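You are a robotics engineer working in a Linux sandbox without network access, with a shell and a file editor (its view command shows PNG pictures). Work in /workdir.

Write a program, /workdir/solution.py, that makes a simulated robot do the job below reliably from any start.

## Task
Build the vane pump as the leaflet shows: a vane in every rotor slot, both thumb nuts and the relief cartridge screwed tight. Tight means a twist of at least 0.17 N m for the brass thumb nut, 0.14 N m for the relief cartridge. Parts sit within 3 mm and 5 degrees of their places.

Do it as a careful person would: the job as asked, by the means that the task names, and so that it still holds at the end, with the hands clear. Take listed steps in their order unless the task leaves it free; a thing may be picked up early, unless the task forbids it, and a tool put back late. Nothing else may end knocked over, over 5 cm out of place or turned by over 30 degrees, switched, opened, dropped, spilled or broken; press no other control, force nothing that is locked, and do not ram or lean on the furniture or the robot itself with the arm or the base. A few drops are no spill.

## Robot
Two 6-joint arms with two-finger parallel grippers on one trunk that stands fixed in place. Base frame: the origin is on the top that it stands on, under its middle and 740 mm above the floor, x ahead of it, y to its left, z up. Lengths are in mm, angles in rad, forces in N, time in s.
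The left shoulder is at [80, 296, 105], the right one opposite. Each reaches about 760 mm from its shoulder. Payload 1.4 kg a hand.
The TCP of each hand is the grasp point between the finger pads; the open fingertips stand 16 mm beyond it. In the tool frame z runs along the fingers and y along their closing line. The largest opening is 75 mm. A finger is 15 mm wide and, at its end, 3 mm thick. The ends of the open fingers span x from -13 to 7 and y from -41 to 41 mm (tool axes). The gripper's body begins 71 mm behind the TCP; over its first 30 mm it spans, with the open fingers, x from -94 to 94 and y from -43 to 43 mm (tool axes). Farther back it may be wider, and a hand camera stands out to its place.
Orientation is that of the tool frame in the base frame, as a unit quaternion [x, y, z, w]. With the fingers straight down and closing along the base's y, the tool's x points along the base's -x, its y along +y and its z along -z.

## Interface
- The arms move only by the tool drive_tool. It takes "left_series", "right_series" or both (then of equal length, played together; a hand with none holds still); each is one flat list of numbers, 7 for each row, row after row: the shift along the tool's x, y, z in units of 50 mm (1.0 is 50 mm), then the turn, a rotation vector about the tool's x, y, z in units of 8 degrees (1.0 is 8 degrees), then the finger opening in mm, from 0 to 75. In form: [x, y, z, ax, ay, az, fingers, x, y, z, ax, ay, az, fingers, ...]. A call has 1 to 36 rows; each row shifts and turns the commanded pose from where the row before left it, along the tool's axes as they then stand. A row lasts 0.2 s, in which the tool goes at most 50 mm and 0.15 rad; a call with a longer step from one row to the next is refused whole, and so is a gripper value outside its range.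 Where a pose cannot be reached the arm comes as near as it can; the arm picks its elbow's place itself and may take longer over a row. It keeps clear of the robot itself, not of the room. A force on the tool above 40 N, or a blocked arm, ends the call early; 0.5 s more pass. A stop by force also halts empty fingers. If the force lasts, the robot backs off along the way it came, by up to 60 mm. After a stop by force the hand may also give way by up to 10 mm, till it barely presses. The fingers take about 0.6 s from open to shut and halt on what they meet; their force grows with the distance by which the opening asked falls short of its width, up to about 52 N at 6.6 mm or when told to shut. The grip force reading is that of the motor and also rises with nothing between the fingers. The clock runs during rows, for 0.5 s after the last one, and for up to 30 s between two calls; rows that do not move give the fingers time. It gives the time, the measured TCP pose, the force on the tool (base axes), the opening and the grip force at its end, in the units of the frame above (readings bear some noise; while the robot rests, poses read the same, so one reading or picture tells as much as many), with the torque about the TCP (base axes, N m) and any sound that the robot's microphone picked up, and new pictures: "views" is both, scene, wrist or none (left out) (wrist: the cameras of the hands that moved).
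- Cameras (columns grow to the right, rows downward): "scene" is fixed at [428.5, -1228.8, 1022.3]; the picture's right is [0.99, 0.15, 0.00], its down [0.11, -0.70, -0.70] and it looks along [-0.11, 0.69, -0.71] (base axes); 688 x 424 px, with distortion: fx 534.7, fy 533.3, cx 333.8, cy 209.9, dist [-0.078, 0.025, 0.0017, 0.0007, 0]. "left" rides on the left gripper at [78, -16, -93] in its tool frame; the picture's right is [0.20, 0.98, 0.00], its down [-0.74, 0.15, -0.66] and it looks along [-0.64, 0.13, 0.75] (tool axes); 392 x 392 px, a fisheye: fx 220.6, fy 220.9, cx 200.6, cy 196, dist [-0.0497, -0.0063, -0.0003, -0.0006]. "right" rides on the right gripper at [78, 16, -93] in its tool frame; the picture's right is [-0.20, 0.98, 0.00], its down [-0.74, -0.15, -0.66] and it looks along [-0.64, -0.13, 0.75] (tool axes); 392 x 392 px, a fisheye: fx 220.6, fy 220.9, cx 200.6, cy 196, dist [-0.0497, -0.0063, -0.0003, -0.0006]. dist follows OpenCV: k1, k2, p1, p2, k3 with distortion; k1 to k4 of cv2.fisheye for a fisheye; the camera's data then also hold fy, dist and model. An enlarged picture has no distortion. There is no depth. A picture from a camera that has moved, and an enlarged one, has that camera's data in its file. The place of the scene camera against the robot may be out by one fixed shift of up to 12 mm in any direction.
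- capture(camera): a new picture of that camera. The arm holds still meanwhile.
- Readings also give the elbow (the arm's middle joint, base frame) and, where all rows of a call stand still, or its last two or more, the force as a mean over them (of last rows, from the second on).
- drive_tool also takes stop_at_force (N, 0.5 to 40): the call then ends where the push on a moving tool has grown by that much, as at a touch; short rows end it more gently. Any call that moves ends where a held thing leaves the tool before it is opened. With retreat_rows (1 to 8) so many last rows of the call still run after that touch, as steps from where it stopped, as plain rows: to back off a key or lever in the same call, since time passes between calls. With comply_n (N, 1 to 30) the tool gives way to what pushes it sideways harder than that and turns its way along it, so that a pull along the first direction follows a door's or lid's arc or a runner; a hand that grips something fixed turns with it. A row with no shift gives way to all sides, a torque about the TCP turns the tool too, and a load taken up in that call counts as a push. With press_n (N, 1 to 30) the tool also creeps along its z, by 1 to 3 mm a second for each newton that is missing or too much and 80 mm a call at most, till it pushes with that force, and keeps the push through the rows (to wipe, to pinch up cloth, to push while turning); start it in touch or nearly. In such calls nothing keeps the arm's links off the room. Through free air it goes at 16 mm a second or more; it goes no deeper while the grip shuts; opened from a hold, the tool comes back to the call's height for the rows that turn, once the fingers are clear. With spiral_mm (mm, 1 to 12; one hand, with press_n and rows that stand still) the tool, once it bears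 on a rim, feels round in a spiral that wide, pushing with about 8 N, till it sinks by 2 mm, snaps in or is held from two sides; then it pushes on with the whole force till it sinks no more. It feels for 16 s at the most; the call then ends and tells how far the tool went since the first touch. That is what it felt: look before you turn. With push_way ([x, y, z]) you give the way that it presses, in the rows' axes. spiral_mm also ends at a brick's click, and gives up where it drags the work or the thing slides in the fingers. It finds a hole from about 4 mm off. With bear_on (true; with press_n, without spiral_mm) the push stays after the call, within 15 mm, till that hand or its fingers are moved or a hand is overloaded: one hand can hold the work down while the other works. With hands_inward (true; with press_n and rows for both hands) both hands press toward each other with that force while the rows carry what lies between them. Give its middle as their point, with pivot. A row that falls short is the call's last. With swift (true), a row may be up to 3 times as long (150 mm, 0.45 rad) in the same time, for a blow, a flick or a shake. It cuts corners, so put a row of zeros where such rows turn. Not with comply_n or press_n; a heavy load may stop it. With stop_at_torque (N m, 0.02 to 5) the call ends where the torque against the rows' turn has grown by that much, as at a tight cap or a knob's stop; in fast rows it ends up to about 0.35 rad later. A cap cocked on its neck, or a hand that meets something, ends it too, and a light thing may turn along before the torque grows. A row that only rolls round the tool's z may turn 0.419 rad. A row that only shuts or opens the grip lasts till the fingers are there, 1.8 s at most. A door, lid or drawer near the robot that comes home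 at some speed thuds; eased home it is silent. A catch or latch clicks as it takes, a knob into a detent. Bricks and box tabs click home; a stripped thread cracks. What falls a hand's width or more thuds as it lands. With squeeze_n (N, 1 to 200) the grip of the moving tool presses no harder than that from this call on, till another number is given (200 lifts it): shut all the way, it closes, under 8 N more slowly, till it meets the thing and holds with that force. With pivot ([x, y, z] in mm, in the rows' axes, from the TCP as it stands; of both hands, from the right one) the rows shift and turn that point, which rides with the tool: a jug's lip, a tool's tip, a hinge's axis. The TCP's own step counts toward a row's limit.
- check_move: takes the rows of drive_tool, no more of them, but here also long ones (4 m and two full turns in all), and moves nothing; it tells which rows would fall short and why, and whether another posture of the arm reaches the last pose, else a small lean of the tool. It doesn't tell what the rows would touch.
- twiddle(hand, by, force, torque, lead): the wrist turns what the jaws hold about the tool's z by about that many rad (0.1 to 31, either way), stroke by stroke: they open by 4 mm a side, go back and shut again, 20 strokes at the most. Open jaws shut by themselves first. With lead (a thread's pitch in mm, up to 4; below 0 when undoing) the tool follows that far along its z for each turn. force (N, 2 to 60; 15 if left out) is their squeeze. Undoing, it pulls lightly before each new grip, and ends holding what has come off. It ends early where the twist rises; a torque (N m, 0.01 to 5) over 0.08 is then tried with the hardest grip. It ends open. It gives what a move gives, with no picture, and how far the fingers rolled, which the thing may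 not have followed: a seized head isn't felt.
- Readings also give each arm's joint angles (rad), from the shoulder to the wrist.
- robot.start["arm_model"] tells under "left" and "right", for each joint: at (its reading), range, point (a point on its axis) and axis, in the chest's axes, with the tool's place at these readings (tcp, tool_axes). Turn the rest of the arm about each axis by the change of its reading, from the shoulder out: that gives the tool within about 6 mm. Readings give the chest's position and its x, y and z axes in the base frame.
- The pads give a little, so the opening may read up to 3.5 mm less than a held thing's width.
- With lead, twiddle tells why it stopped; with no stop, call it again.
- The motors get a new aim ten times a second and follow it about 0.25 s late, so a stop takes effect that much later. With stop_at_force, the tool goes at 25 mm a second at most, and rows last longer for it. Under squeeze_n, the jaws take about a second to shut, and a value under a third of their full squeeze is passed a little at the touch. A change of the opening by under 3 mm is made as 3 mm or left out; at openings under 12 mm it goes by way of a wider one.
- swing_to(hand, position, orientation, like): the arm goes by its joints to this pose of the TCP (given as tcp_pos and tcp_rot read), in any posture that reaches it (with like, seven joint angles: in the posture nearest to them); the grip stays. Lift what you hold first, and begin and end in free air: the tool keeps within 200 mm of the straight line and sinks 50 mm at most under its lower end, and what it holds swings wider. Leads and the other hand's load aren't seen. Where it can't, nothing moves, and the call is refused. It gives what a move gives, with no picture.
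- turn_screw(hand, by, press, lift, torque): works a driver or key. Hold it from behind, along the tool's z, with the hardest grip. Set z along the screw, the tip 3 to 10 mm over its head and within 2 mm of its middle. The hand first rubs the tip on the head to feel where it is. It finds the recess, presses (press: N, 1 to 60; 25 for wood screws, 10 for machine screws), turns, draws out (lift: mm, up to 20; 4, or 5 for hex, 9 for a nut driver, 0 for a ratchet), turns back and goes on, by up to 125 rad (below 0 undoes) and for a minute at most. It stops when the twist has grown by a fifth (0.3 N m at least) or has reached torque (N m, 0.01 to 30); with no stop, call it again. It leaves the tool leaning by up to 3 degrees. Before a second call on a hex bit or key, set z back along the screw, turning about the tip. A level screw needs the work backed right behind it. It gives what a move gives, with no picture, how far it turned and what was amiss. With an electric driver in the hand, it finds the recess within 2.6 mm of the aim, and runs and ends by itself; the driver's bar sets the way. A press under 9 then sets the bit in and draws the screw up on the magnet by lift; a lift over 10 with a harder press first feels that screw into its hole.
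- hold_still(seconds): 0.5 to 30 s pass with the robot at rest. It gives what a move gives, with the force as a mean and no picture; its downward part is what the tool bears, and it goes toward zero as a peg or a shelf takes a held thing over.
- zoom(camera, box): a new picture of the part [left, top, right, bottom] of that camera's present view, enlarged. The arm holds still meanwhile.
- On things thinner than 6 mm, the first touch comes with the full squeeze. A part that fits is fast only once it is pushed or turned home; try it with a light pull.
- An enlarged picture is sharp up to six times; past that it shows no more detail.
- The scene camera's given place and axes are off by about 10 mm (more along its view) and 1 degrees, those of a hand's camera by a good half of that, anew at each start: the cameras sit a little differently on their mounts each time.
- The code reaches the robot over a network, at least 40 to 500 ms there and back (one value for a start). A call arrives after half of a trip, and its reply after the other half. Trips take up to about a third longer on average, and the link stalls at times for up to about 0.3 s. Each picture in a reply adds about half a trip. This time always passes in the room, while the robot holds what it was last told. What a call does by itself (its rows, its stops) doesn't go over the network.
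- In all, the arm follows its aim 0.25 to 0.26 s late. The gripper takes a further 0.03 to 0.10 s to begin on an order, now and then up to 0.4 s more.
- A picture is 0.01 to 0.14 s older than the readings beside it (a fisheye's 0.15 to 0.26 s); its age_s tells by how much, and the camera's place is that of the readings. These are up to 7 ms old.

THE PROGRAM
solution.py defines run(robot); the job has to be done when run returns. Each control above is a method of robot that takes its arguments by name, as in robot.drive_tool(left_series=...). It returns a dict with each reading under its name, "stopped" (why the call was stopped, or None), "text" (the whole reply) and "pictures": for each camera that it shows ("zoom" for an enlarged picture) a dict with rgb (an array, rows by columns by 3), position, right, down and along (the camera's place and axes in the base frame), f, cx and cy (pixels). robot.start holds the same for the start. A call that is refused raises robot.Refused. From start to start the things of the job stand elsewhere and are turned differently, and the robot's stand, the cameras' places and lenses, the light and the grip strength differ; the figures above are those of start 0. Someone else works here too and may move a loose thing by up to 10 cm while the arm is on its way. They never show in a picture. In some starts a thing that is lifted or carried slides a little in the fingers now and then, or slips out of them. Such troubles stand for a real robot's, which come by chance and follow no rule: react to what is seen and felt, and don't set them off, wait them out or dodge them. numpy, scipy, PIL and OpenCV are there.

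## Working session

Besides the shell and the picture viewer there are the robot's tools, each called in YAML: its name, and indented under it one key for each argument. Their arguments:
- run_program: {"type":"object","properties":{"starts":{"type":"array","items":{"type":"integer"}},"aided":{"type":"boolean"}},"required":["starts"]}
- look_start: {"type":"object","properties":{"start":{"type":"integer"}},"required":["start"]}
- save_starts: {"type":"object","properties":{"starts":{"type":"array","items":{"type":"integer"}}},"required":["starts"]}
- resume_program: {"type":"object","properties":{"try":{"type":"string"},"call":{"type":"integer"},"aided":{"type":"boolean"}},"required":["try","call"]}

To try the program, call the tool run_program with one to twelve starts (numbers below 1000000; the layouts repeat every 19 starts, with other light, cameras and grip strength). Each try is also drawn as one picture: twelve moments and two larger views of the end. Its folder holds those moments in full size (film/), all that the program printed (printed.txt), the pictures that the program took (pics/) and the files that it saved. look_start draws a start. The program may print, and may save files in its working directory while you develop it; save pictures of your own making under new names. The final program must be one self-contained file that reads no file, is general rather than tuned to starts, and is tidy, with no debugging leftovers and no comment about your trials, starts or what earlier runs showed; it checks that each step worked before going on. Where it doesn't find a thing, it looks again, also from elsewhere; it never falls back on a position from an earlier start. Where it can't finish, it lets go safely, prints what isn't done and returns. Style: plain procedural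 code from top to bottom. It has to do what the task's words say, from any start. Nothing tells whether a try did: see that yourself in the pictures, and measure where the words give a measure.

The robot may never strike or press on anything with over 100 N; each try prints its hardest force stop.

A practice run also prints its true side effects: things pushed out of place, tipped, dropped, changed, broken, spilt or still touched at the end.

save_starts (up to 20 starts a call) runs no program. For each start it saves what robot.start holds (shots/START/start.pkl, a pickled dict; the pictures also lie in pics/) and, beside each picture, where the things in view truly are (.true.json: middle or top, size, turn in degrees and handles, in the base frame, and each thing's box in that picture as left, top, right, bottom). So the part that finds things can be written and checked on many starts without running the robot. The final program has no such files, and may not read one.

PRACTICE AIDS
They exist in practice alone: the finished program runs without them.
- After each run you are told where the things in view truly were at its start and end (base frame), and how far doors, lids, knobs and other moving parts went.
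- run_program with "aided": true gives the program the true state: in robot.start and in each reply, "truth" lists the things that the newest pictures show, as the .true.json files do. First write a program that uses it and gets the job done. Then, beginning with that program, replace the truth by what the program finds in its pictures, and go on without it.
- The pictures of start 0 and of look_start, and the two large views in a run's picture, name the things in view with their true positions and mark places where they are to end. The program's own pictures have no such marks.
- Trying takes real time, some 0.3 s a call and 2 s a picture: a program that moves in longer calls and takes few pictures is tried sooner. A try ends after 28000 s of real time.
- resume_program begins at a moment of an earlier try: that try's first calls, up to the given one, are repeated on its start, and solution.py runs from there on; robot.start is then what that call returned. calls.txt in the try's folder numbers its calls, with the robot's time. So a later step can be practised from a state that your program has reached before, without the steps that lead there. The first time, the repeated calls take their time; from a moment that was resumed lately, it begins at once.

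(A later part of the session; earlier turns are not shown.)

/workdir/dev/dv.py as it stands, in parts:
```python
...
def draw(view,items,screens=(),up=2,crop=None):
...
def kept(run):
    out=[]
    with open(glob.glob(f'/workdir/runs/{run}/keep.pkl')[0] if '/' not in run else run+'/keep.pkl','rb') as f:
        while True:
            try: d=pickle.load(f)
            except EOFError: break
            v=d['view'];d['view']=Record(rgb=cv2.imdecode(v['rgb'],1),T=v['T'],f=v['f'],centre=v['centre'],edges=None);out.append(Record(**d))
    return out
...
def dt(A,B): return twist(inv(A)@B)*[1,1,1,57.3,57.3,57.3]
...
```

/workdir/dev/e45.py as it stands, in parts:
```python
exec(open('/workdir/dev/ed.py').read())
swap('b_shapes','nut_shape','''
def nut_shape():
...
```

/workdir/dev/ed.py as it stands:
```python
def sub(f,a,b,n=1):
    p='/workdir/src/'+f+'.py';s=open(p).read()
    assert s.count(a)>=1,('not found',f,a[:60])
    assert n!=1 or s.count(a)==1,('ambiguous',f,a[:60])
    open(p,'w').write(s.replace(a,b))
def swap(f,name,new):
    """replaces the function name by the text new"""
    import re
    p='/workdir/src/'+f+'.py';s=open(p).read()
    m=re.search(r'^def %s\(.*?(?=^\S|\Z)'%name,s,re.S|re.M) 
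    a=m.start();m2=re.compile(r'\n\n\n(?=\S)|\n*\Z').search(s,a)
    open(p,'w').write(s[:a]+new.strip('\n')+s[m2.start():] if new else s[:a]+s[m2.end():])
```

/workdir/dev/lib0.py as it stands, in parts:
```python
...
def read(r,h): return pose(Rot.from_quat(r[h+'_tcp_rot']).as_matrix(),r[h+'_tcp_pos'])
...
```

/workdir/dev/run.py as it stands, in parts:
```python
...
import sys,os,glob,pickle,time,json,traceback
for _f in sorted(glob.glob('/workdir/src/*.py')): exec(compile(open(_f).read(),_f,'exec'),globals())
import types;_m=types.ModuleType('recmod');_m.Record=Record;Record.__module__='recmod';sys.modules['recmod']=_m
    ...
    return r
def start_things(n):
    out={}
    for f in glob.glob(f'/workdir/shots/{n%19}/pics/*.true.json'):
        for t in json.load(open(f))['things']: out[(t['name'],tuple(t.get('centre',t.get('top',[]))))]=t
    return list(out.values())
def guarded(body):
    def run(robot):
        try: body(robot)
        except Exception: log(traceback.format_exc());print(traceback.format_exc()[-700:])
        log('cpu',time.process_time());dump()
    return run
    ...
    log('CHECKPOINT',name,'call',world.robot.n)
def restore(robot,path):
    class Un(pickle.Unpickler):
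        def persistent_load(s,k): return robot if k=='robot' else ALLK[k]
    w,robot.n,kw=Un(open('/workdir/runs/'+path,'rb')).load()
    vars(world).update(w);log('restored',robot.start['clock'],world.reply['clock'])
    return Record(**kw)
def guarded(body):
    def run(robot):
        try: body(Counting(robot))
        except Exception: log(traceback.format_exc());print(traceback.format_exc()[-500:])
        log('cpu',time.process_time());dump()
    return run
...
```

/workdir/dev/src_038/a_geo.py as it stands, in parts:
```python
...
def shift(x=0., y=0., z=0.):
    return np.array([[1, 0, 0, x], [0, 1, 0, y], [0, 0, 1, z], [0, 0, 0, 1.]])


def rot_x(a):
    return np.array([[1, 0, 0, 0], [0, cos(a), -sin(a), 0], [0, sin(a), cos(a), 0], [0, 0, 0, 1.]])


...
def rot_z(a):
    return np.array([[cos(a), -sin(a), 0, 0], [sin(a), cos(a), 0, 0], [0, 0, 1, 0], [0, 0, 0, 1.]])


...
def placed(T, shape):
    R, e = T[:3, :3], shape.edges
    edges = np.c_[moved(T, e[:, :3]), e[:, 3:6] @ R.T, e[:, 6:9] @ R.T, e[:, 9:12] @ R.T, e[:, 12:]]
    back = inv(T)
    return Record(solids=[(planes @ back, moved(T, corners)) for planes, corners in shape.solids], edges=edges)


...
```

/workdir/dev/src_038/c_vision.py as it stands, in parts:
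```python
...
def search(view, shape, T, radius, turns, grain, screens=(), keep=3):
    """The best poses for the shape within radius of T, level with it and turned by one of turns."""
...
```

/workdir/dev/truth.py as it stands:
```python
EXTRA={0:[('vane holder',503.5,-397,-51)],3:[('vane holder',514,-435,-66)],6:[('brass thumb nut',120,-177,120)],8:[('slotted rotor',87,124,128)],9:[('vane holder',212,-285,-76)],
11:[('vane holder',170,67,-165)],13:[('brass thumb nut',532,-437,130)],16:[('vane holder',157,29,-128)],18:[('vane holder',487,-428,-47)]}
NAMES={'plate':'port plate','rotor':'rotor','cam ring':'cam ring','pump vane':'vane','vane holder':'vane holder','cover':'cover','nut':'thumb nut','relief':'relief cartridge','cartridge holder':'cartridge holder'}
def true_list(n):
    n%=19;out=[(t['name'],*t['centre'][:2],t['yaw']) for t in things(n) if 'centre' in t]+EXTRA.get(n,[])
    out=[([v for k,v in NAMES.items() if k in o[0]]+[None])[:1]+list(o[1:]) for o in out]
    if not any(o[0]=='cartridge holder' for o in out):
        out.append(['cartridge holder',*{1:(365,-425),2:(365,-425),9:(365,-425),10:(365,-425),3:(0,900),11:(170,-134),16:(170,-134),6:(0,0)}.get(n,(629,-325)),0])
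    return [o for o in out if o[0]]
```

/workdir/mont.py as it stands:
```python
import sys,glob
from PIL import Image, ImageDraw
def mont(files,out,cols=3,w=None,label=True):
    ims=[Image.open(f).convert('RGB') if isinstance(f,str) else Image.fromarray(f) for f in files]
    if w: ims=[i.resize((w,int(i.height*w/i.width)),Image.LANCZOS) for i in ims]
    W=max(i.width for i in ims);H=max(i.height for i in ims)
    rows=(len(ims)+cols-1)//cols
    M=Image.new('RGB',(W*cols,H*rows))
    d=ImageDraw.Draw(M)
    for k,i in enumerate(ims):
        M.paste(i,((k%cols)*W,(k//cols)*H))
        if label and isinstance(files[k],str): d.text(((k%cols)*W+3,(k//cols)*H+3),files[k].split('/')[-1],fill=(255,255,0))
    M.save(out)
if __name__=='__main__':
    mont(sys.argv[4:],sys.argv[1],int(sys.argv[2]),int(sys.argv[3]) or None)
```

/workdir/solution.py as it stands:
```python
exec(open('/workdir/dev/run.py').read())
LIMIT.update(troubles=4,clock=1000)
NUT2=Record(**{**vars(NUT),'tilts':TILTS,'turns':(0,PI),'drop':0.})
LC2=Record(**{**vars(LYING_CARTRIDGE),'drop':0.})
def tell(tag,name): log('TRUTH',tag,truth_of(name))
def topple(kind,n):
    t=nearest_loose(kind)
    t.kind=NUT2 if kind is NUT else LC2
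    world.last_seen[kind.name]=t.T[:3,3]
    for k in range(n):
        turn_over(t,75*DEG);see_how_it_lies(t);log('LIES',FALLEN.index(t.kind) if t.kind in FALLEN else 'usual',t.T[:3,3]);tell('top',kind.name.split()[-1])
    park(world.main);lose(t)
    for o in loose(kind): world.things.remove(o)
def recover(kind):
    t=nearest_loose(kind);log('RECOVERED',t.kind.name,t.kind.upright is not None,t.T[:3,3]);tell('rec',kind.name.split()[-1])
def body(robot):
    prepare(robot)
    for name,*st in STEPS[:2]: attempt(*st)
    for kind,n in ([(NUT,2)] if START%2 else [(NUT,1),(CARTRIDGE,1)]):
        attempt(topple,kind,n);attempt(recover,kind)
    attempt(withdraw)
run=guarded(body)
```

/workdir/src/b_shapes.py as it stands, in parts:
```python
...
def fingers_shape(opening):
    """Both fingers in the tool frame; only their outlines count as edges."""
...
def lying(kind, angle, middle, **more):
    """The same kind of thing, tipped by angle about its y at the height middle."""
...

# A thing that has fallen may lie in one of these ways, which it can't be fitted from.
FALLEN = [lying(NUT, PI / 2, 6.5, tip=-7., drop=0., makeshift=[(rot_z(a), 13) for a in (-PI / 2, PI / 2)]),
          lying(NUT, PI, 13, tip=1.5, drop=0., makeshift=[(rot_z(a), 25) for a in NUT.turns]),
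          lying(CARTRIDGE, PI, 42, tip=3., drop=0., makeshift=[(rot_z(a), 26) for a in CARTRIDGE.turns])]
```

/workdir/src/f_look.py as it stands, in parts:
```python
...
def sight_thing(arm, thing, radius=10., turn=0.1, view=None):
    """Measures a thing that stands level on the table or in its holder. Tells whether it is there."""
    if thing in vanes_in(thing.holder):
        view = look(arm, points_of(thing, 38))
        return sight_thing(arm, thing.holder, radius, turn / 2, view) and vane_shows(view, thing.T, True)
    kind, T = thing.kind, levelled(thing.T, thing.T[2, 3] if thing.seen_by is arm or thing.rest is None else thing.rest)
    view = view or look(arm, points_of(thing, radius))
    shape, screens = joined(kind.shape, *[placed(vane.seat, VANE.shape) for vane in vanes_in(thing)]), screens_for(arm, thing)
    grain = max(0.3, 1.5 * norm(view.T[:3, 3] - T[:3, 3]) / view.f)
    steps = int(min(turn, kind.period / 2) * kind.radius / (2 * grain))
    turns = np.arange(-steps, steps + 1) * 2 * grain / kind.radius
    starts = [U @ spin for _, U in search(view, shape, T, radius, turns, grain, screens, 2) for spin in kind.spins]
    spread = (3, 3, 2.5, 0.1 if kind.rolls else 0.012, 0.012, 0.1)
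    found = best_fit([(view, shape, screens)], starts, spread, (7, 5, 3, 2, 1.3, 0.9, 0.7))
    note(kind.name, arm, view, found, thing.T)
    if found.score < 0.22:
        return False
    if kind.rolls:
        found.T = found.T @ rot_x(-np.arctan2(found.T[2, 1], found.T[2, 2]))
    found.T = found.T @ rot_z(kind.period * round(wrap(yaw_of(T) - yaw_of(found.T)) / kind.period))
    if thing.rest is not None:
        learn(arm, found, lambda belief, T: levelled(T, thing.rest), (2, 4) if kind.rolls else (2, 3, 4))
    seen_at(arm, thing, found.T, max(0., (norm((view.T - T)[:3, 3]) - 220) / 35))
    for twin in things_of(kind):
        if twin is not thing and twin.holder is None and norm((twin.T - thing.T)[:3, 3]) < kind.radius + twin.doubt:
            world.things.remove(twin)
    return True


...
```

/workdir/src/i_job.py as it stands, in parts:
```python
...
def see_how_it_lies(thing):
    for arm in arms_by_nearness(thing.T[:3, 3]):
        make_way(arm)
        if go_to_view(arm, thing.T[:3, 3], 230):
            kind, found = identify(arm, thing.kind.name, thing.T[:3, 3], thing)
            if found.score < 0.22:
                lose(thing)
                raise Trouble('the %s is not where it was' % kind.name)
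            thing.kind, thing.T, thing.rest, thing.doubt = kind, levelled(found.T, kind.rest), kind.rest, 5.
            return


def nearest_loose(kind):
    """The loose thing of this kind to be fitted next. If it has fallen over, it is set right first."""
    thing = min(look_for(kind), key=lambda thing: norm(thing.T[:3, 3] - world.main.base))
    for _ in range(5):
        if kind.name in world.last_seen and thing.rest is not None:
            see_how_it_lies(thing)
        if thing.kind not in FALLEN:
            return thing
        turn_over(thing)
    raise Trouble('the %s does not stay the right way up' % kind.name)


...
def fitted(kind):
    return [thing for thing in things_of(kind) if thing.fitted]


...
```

```bash
cd /workdir; for d in runs/041_start0 runs/041_start2; do echo == $d; awk '/STEP 5/{p=1} p' $d/log.txt | grep -v "dip \|CHECKPOINT\| pump \| wide " | cut -c1-135 | head -34; done; awk '$1>563' runs/041_start11/log.txt | grep -v "dip \|CHECKPOINT\| pump " | cut -c1-135 | head -50
```

```text
== runs/041_start0
 351.0 STEP 5 recover ['relief cartridge']
 356.4 #72 ? relief cartridge r f801 score 0.23 len 895 [  -2.74    0.21   -0.66    3.36   -4.19 -115.92]
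 356.4 #73 ? relief cartridge r f801 score 0.45 len 932 [-2.03  1.92  1.68  0.12  0.49 -4.4 ]
 360.9 #74 ? relief cartridge r f572 score 0.18 len 986 [  -0.22   -1.18   -0.15    3.45   -8.18 -117.08]
 360.9 #75 ? relief cartridge r f572 score 0.42 len 968 [ 0.86  1.38  1.26  0.35  0.23 13.08]
 364.9 #76 relief cartridge r f1014 score 0.49 len 1722 [-0.66 -0.66  1.27  0.28  0.2   0.13]
 370.8 relay relief cartridge right tilt 0.0 26 [ 1.13  0.11  2.13  0.91  0.01 -0.9 ] [ 322.19 -451.11   -0.06]
 397.6 #77 relief cartridge r f1259 score 0.56 len 2644 [ 1.88  0.63 -0.5   0.23 -0.27  0.02]
 401.0 #78 relief cartridge r f1133 score 0.55 len 3002 [-0.58 -0.38  0.02 -0.    0.09  0.11]
 403.8 picked relief cartridge miss 0.5 [ 0.89 -0.86 -0.16 -0.01 -0.   -0.  ] width 24.4 52.3
 406.6 #79 held relief cartridge r f1065 score 0.59 len 2429 [ 0.32  0.15  0.27  0.16 -0.18 -5.89]
 414.0 #80 held relief cartridge r f1063 score 0.59 len 2404 [ 0.07 -0.03 -0.17  0.06  0.01 -0.  ]
 422.4 set down [-1.01 -0.98 -0.77 -0.03  0.02 -0.  ]
 426.3 plan relief cartridge tilt 28.0 [-0.81  0.65  1.57  1.32  0.32 -0.7 ] [-0.65 -0.4   2.72  0.   -0.1  -0.09]
 431.6 #81 relief cartridge r f1362 score 0.70 len 2263 [-1.61 -0.1   0.64  1.16 -1.95  6.  ]
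 434.9 #82 relief cartridge r f1462 score 0.65 len 3047 [ 0.84 -0.45  0.22  0.17  0.14 -0.16]
 444.8 picked relief cartridge miss 1.3 [ 0.27 -0.14 -1.02 -0.01 -0.    0.  ] width 24.4 51.8
 448.0 #83 held relief cartridge r f1462 score 0.66 len 2827 [ 0.44  0.11 -0.1  -0.07 -0.18 -6.1 ]
 454.9 #84 held relief cartridge r f1462 score 0.63 len 2823 [ 0.03 -0.01 -0.01  0.    0.02 -0.06]
 463.2 set down [ 9.85 -0.02 -0.77  0.   -0.   -0.01]
 470.9 #85 ? relief cartridge r f565 score 0.31 len 1134 [-14.1   12.47   3.92  -1.24  -3.05 -48.1 ]
 470.9 #86 ? relief cartridge r f565 score 0.13 len 892 [-15.9   14.    -1.28  -0.6   -0.86  -2.62]
 470.9 RECOVERED relief cartridge True [ 285.46 -487.95   13.  ]
 470.9 TRUTH rec [([280.0, -481.0, 12.0], -165.0, 73)]
 470.9 STEP 6 withdraw []
 481.1 cpu 86.477134303
== runs/041_start2
 445.7 STEP 5 recover ['relief cartridge']
 448.7 #84 ? relief cartridge r f927 score 0.20 len 1060 [ -1.02  -9.73  -1.26   7.45   8.02 100.59]
 448.7 #85 ? relief cartridge r f927 score 0.44 len 1050 [ -0.96 -10.54   0.94  -0.62  -0.33  -4.09]
 453.7 #86 ? relief cartridge r f565 score 0.17 len 997 [ -0.65   1.3   -1.68   1.36   2.12 140.24]
 453.7 #87 ? relief cartridge r f565 score 0.42 len 879 [ 0.99 -0.11  0.69 -0.84  0.28 13.59]
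 458.2 #88 relief cartridge r f987 score 0.47 len 1556 [ 0.32  0.01  1.17 -0.81  0.34 -0.02]
 458.2 #89 cartridge holder r f1026 score 0.83 len 393 [-4.02 -6.69 -1.96  0.2   0.48  0.09]
 458.2 #90 thumb nut r f1269 score 0.40 len 1916 [ 1.52 -1.65 -0.78 -0.62  0.21 -0.01]
 458.2 plan relief cartridge tilt 28.0 [-0.28  0.57  1.67  1.33 -0.25  0.46] [ 1.19 -0.38  2.68  0.06 -0.29 -0.28]
 465.5 #91 relief cartridge r f1388 score 0.52 len 2200 [ 1.17  1.02 -0.63 -0.24 -0.03  0.3 ]
 469.0 #92 relief cartridge r f1462 score 0.51 len 3336 [ 0.42 -0.39  0.08  0.07  0.08 -0.03]
 472.0 picked relief cartridge miss 0.7 [-0.43 -0.35 -0.16 -0.    0.    0.  ] width 24.1 52.6
 475.2 #93 held relief cartridge r f1356 score 0.50 len 2951 [ 0.08  0.07  0.13 -0.07  0.03  0.1 ]
 482.4 #94 held relief cartridge r f1347 score 0.54 len 2931 [ 0.06 -0.02 -0.03  0.    0.01 -0.  ]
 489.8 set down [ 9.91 -1.6  -0.19  0.01  0.02  0.  ]
 497.1 #95 ? relief cartridge r f560 score 0.24 len 1124 [-18.6    7.95   5.29  -0.45  -1.88 -24.59]
 497.1 #96 ? relief cartridge r f560 score 0.09 len 919 [-16.02  -1.46  -0.76  -0.8    0.34  13.96]
 497.1 RECOVERED relief cartridge True [ 280.12 -423.68   13.  ]
 497.1 TRUTH rec [([272.0, -421.0, 12.0], 61.0, 73)]
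 497.1 STEP 6 withdraw []
 507.1 cpu 82.292449566
 563.4 #75 ? thumb nut l f1295 score 0.43 len 1713 [ 0.25  1.14 -0.86  0.35  0.31  1.02]
 563.4 #76 ? thumb nut l f1295 score 0.10 len 1638 [   2.49    2.32   -3.59    1.35   -3.41 -152.26]
 563.4 #77 ? thumb nut l f1295 score 0.35 len 1779 [0.28 1.14 2.   0.37 0.29 1.05]
 563.4 LIES usual [306.66 381.85   0.  ]
 563.4 TRUTH top [([272.0, 430.0, 12.0], 105.0, 90), ([305.0, 382.0, 7.0], -93.0, 0)]
 568.1 STEP 3 recover ['thumb nut']
 573.1 #78 wide l f206 score 0.00 len 0 [0. 0. 0. 0. 0. 0.]
 573.1 #79 ? thumb nut l f1462 score 0.07 len 843 [-13.01  -8.1   -4.02   0.06  -0.39  14.27]
 573.1 #80 ? thumb nut l f1462 score 0.11 len 680 [-12.94  13.11   0.79  -4.88   0.39 -13.93]
 573.1 #81 ? thumb nut l f1462 score 0.06 len 854 [-7.74 -1.08 -5.13 -0.24 -0.07 -2.07]
 573.1 #82 ? thumb nut l f1462 score 0.39 len 1356 [-6.1  -2.88  0.49  1.01  0.29  0.91]
 573.1 #83 ? thumb nut l f1462 score 0.12 len 1357 [ -7.24  -0.22  -2.54  -3.69   4.16 -66.1 ]
 573.1 #84 ? thumb nut l f1462 score 0.31 len 1413 [-6.12 -2.85  3.24  0.97  0.29  0.94]
 573.1 #85 ? thumb nut l f1462 score 0.11 len 1170 [-8.5  -2.05  0.12 -0.47 -0.36 17.35]
 573.1 #86 ? thumb nut l f1462 score 0.45 len 1077 [  -0.4    -9.11    2.78   -0.9     6.25 -164.14]
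 573.1 #87 ? thumb nut l f1462 score 0.11 len 1220 [-9.11 -0.69 -1.11  0.38  0.42 17.04]
 584.9 #88 ? thumb nut l f1269 score 0.08 len 1619 [ 2.5   1.72 -2.85  0.97  1.7   6.79]
 584.9 #89 ? thumb nut l f1269 score 0.48 len 1622 [   2.17   -0.89    0.16   -1.07    6.78 -164.72]
 584.9 #90 ? thumb nut l f1269 score 0.10 len 1610 [ 4.22  2.39 -3.21  2.01  0.08  0.1 ]
 589.5 #91 thumb nut l f1127 score 0.46 len 1445 [ 0.68 -0.01  0.42 -4.76 -0.11 -0.04]
 589.5 #92 thumb nut l f1339 score 0.45 len 1790 [ 2.27 -2.65 -0.93  0.73  0.27 14.93]
 593.9 relay thumb nut left tilt 10.000000000000028 25 [ 0.49  0.29  1.91  1.12  0.04 -0.22] [296.37 493.84  12.5 ]
 603.4 #93 thumb nut l f1462 score 0.44 len 2584 [-0.29  0.46  0.05 -4.44 -0.27 -0.12]
 607.5 #94 thumb nut l f1462 score 0.21 len 3024 [-0.74  0.11 -0.4   2.76 -1.14 -0.57]
 607.5 TROUBLE the thumb nut is not where it was
 607.5     sight_or_lose:266 < pick:92 < relay:122 < fetch:146 < turn_over:154 < nearest_loose:179 < recover:15 < attempt:49
 617.8 #95 ? thumb nut l f1306 score 0.46 len 1730 [ 1.18  0.58 -0.28  0.4   0.24  0.64]
 617.8 #96 ? thumb nut l f1306 score 0.12 len 1844 [ 1.03  0.3  -3.47  0.01 -1.36 31.17]
 617.8 #97 ? thumb nut l f1306 score 0.37 len 1798 [1.22 0.58 2.55 0.43 0.23 0.67]
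 617.8 RECOVERED thumb nut False [306.98 382.32   0.  ]
 617.8 TRUTH rec [([272.0, 430.0, 12.0], 105.0, 90), ([305.0, 382.0, 7.0], -93.0, 0)]
 617.8 STEP 4 withdraw []
 630.3 cpu 91.457475634
```

```bash
cd /workdir; cat > dev/e46.py <<'EOF'
exec(open('/workdir/dev/ed.py').read())
sub('b_shapes','''# A thing that has fallen may lie in one of these ways, which it can't be fitted from.
FALLEN = [''','''# A thing that has fallen may lie in further ways. From those in UPSET it can't be fitted.
UPSET = [''')
sub('b_shapes','''          lying(NUT, PI, 13''','''         lying(NUT, PI, 13''')
sub('b_shapes','''          lying(CARTRIDGE, PI, 42, tip=3., drop=0., makeshift=[(rot_z(a), 26) for a in CARTRIDGE.turns])]''',
'''         lying(CARTRIDGE, PI, 42, tip=3., drop=0., makeshift=[(rot_z(a), 26) for a in CARTRIDGE.turns])]
FALLEN = UPSET + [lying(CARTRIDGE, 73.3 * DEG, 33, tip=-7., makeshift=ASKEW)]''')
sub('i_job','not in FALLEN','not in UPSET')
sub('f_look','''        found.T = found.T @ rot_x(-np.arctan2(found.T[2, 1], found.T[2, 2]))
''','''        own = found.T @ kind.turned
        found.T = own @ rot_z(np.arctan(own[2, 1] / own[2, 0])) @ inv(kind.turned)
''')
EOF
python dev/e46.py
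cat > dev/t45.py <<'EOF'
exec(open('/workdir/dev/dv.py').read())
from PIL import Image
ims=[]
for run,n,kind in (('041_start11',94,FALLEN[0]),('041_start11',48,FALLEN[0]),('041_start0',85,FALLEN[3]),('041_start2',95,FALLEN[3])):
    d=next(k for k in kept(run) if k.n==n);view=d.view;screens=[placed(d.hand,fingers_shape(d.width))]
    grain = max(0.3, 1.5 * norm(view.T[:3, 3] - d.T[:3, 3]) / view.f)
    if kind is FALLEN[0]: T=d.T0;turns=[0];r=4
    else: T=shift(*d.T0[:2,3],kind.rest);turns=np.arange(0, kind.period, 2 * grain / kind.radius);r=23
    starts = [U @ spin for _, U in search(view, kind.shape, T, r, turns, grain, screens, 2) for spin in kind.spins]
    fs=[fit([(view, kind.shape, screens)], U, (3, 3, 2.5, 0.1 , 0.012, 0.1), (7, 5, 3, 2, 1.3, 0.9, 0.7)) for U in starts]
    f=max(fs,key=lambda f:f.score);print(run,n,['%.2f'%g.score for g in fs],dt(T,f.T))
    ims.append(cv2.resize(draw(view,[(kind.shape,f.T)],screens),(700,700)))
Image.fromarray(np.vstack([np.hstack(ims[:2]),np.hstack(ims[2:])])).save('v/a.png')
EOF
python dev/t45.py
```

```text
041_start11 94 ['0.22', '0.21', '0.22', '0.21', '0.22', '0.22'] [-1.03 -0.03 -1.02  2.7  -1.22  0.02]
041_start11 48 ['0.16', '0.15', '0.16', '0.16', '0.16', '0.16'] [-1.31  0.36 -1.53  1.86 -1.21 -3.09]
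041_start0 85 ['0.41', '0.41', '0.41', '0.41', '0.41', '0.41'] [-12.16  10.01   0.89  -0.99  -0.37 -47.9 ]
041_start2 95 ['0.37', '0.37', '0.37', '0.37', '0.37', '0.37'] [-15.56   6.21   1.67  -0.35  -0.62 -22.77]
```

View /workdir/v/a.png

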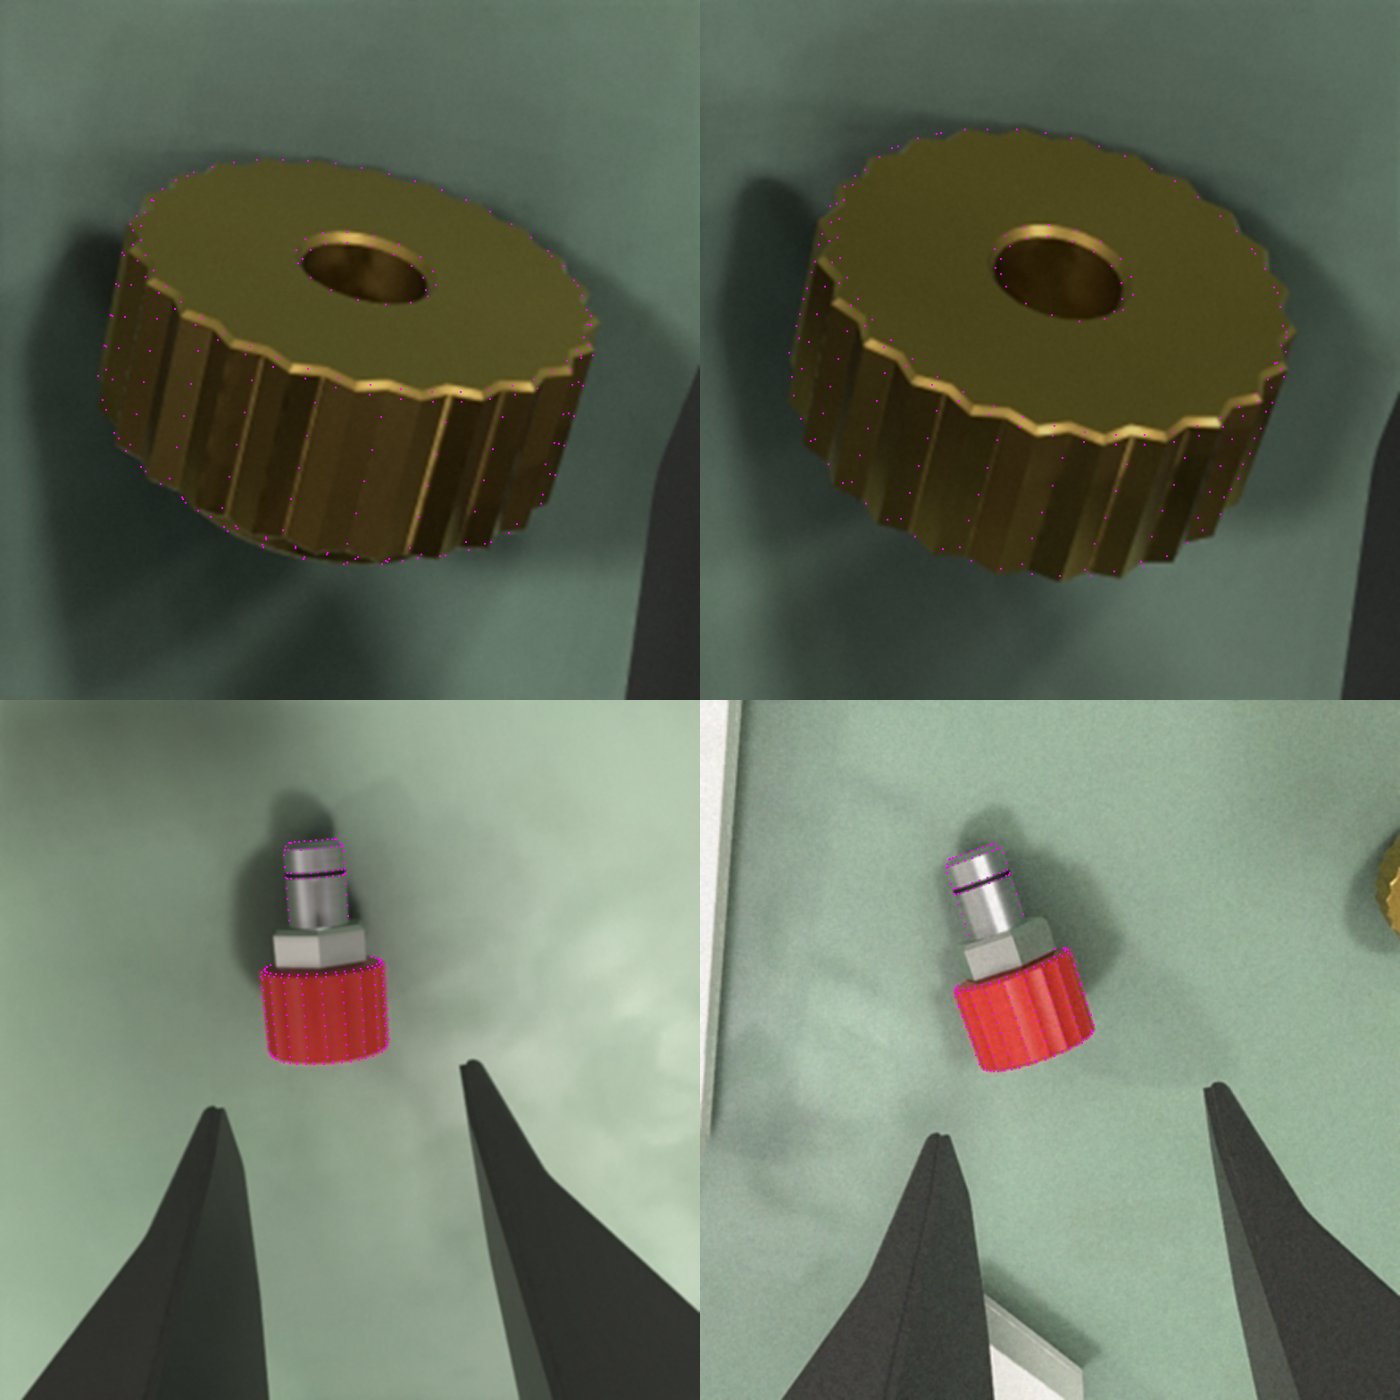

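```bash
cd /workdir; cat > dev/e47.py <<'EOF'
exec(open('/workdir/dev/ed.py').read())
sub('f_look','''    if found.score < 0.22:
        return False
    if kind.rolls:''','''    if found.score < min(0.22, 0.035 * radius):  # between the fingers, a thing lies in the hand's shadow
        return False
    if kind.rolls:''')
EOF
python dev/e47.py
cat > dev/build_log.py <<'EOF'
"""One self-contained file that also logs."""
import glob
src=''.join(open(f).read() for f in sorted(glob.glob('/workdir/src/*.py')))
dev=open('/workdir/dev/run.py').read()
dev=''.join(l for l in dev.splitlines(True) if not l.startswith('for _f in'))
a=dev.index('def start_things');b=dev.index('def guarded');dev=dev[:a]+dev[b:]
a=dev.index('def restore');b=dev.index('def guarded',a);dev=dev[:a]+dev[b:]
open('/workdir/solution.py','w').write(src+'\n'+dev+'\nLIMIT.update(troubles=12,clock=3600)\nrun=guarded(_run)\n')
EOF
python dev/build_log.py; python -c "exec(open('solution.py').read()); print('ok')"; timeout 500 python dev/t21.py 0 1 3 5 7 11 2>&1 | cut -c1-200; rm -rf dev/src_042; cp -r src dev/src_042
```

```text
ok
0 plat:0 roto:0 ring:0 v:0 v:0 v:0 v:0 v:0 v:10 v:10 v:20 cove:44 nut:R20>0(4.2) nut:0(4.1) cart:35(2.4) 14s
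1 plat:20 roto:0 ring:20 v:0 v:0 v:0 v:0 v:0 v:0 v:10 v:10 cove:L0>0 nut:0(4.1) nut:0(4.1) cart:R0>35(1.2) 17s
3 plat:0 roto:0 ring:0 v:0 v:0 v:10 v:10 v:10 v:20 v:20 v:20 cove:10 nut:0(4.2) nut:R40>0(4.1) cart:R20>35(2.4) 13s
5 plat:0 roto:0 ring:0 v:0 v:0 v:0 v:0 v:0 v:0 v:0 v:10 cove:28 nut:R35>0(4.1) nut:R35>0(4.1) cart:35(2.2) 11s
7 plat:0 roto:0 ring:0 v:0 v:0 v:0 v:0 v:0 v:0 v:0 v:0 cove:0 nut:R10>0(4.2) nut:0(4.2) cart:R*w31*40>44(2.4) 14s
11 plat:0 roto:0 ring:0 v:0 v:0 v:0 v:0 v:0 v:0 v:0 v:0 cove:10 nut:0(4.0) nut:0(4.1) cart:R40>35(1.6) 11s
```

look_start:
  start: 166

```text
start 166: the simulator could not run this start; take another
```

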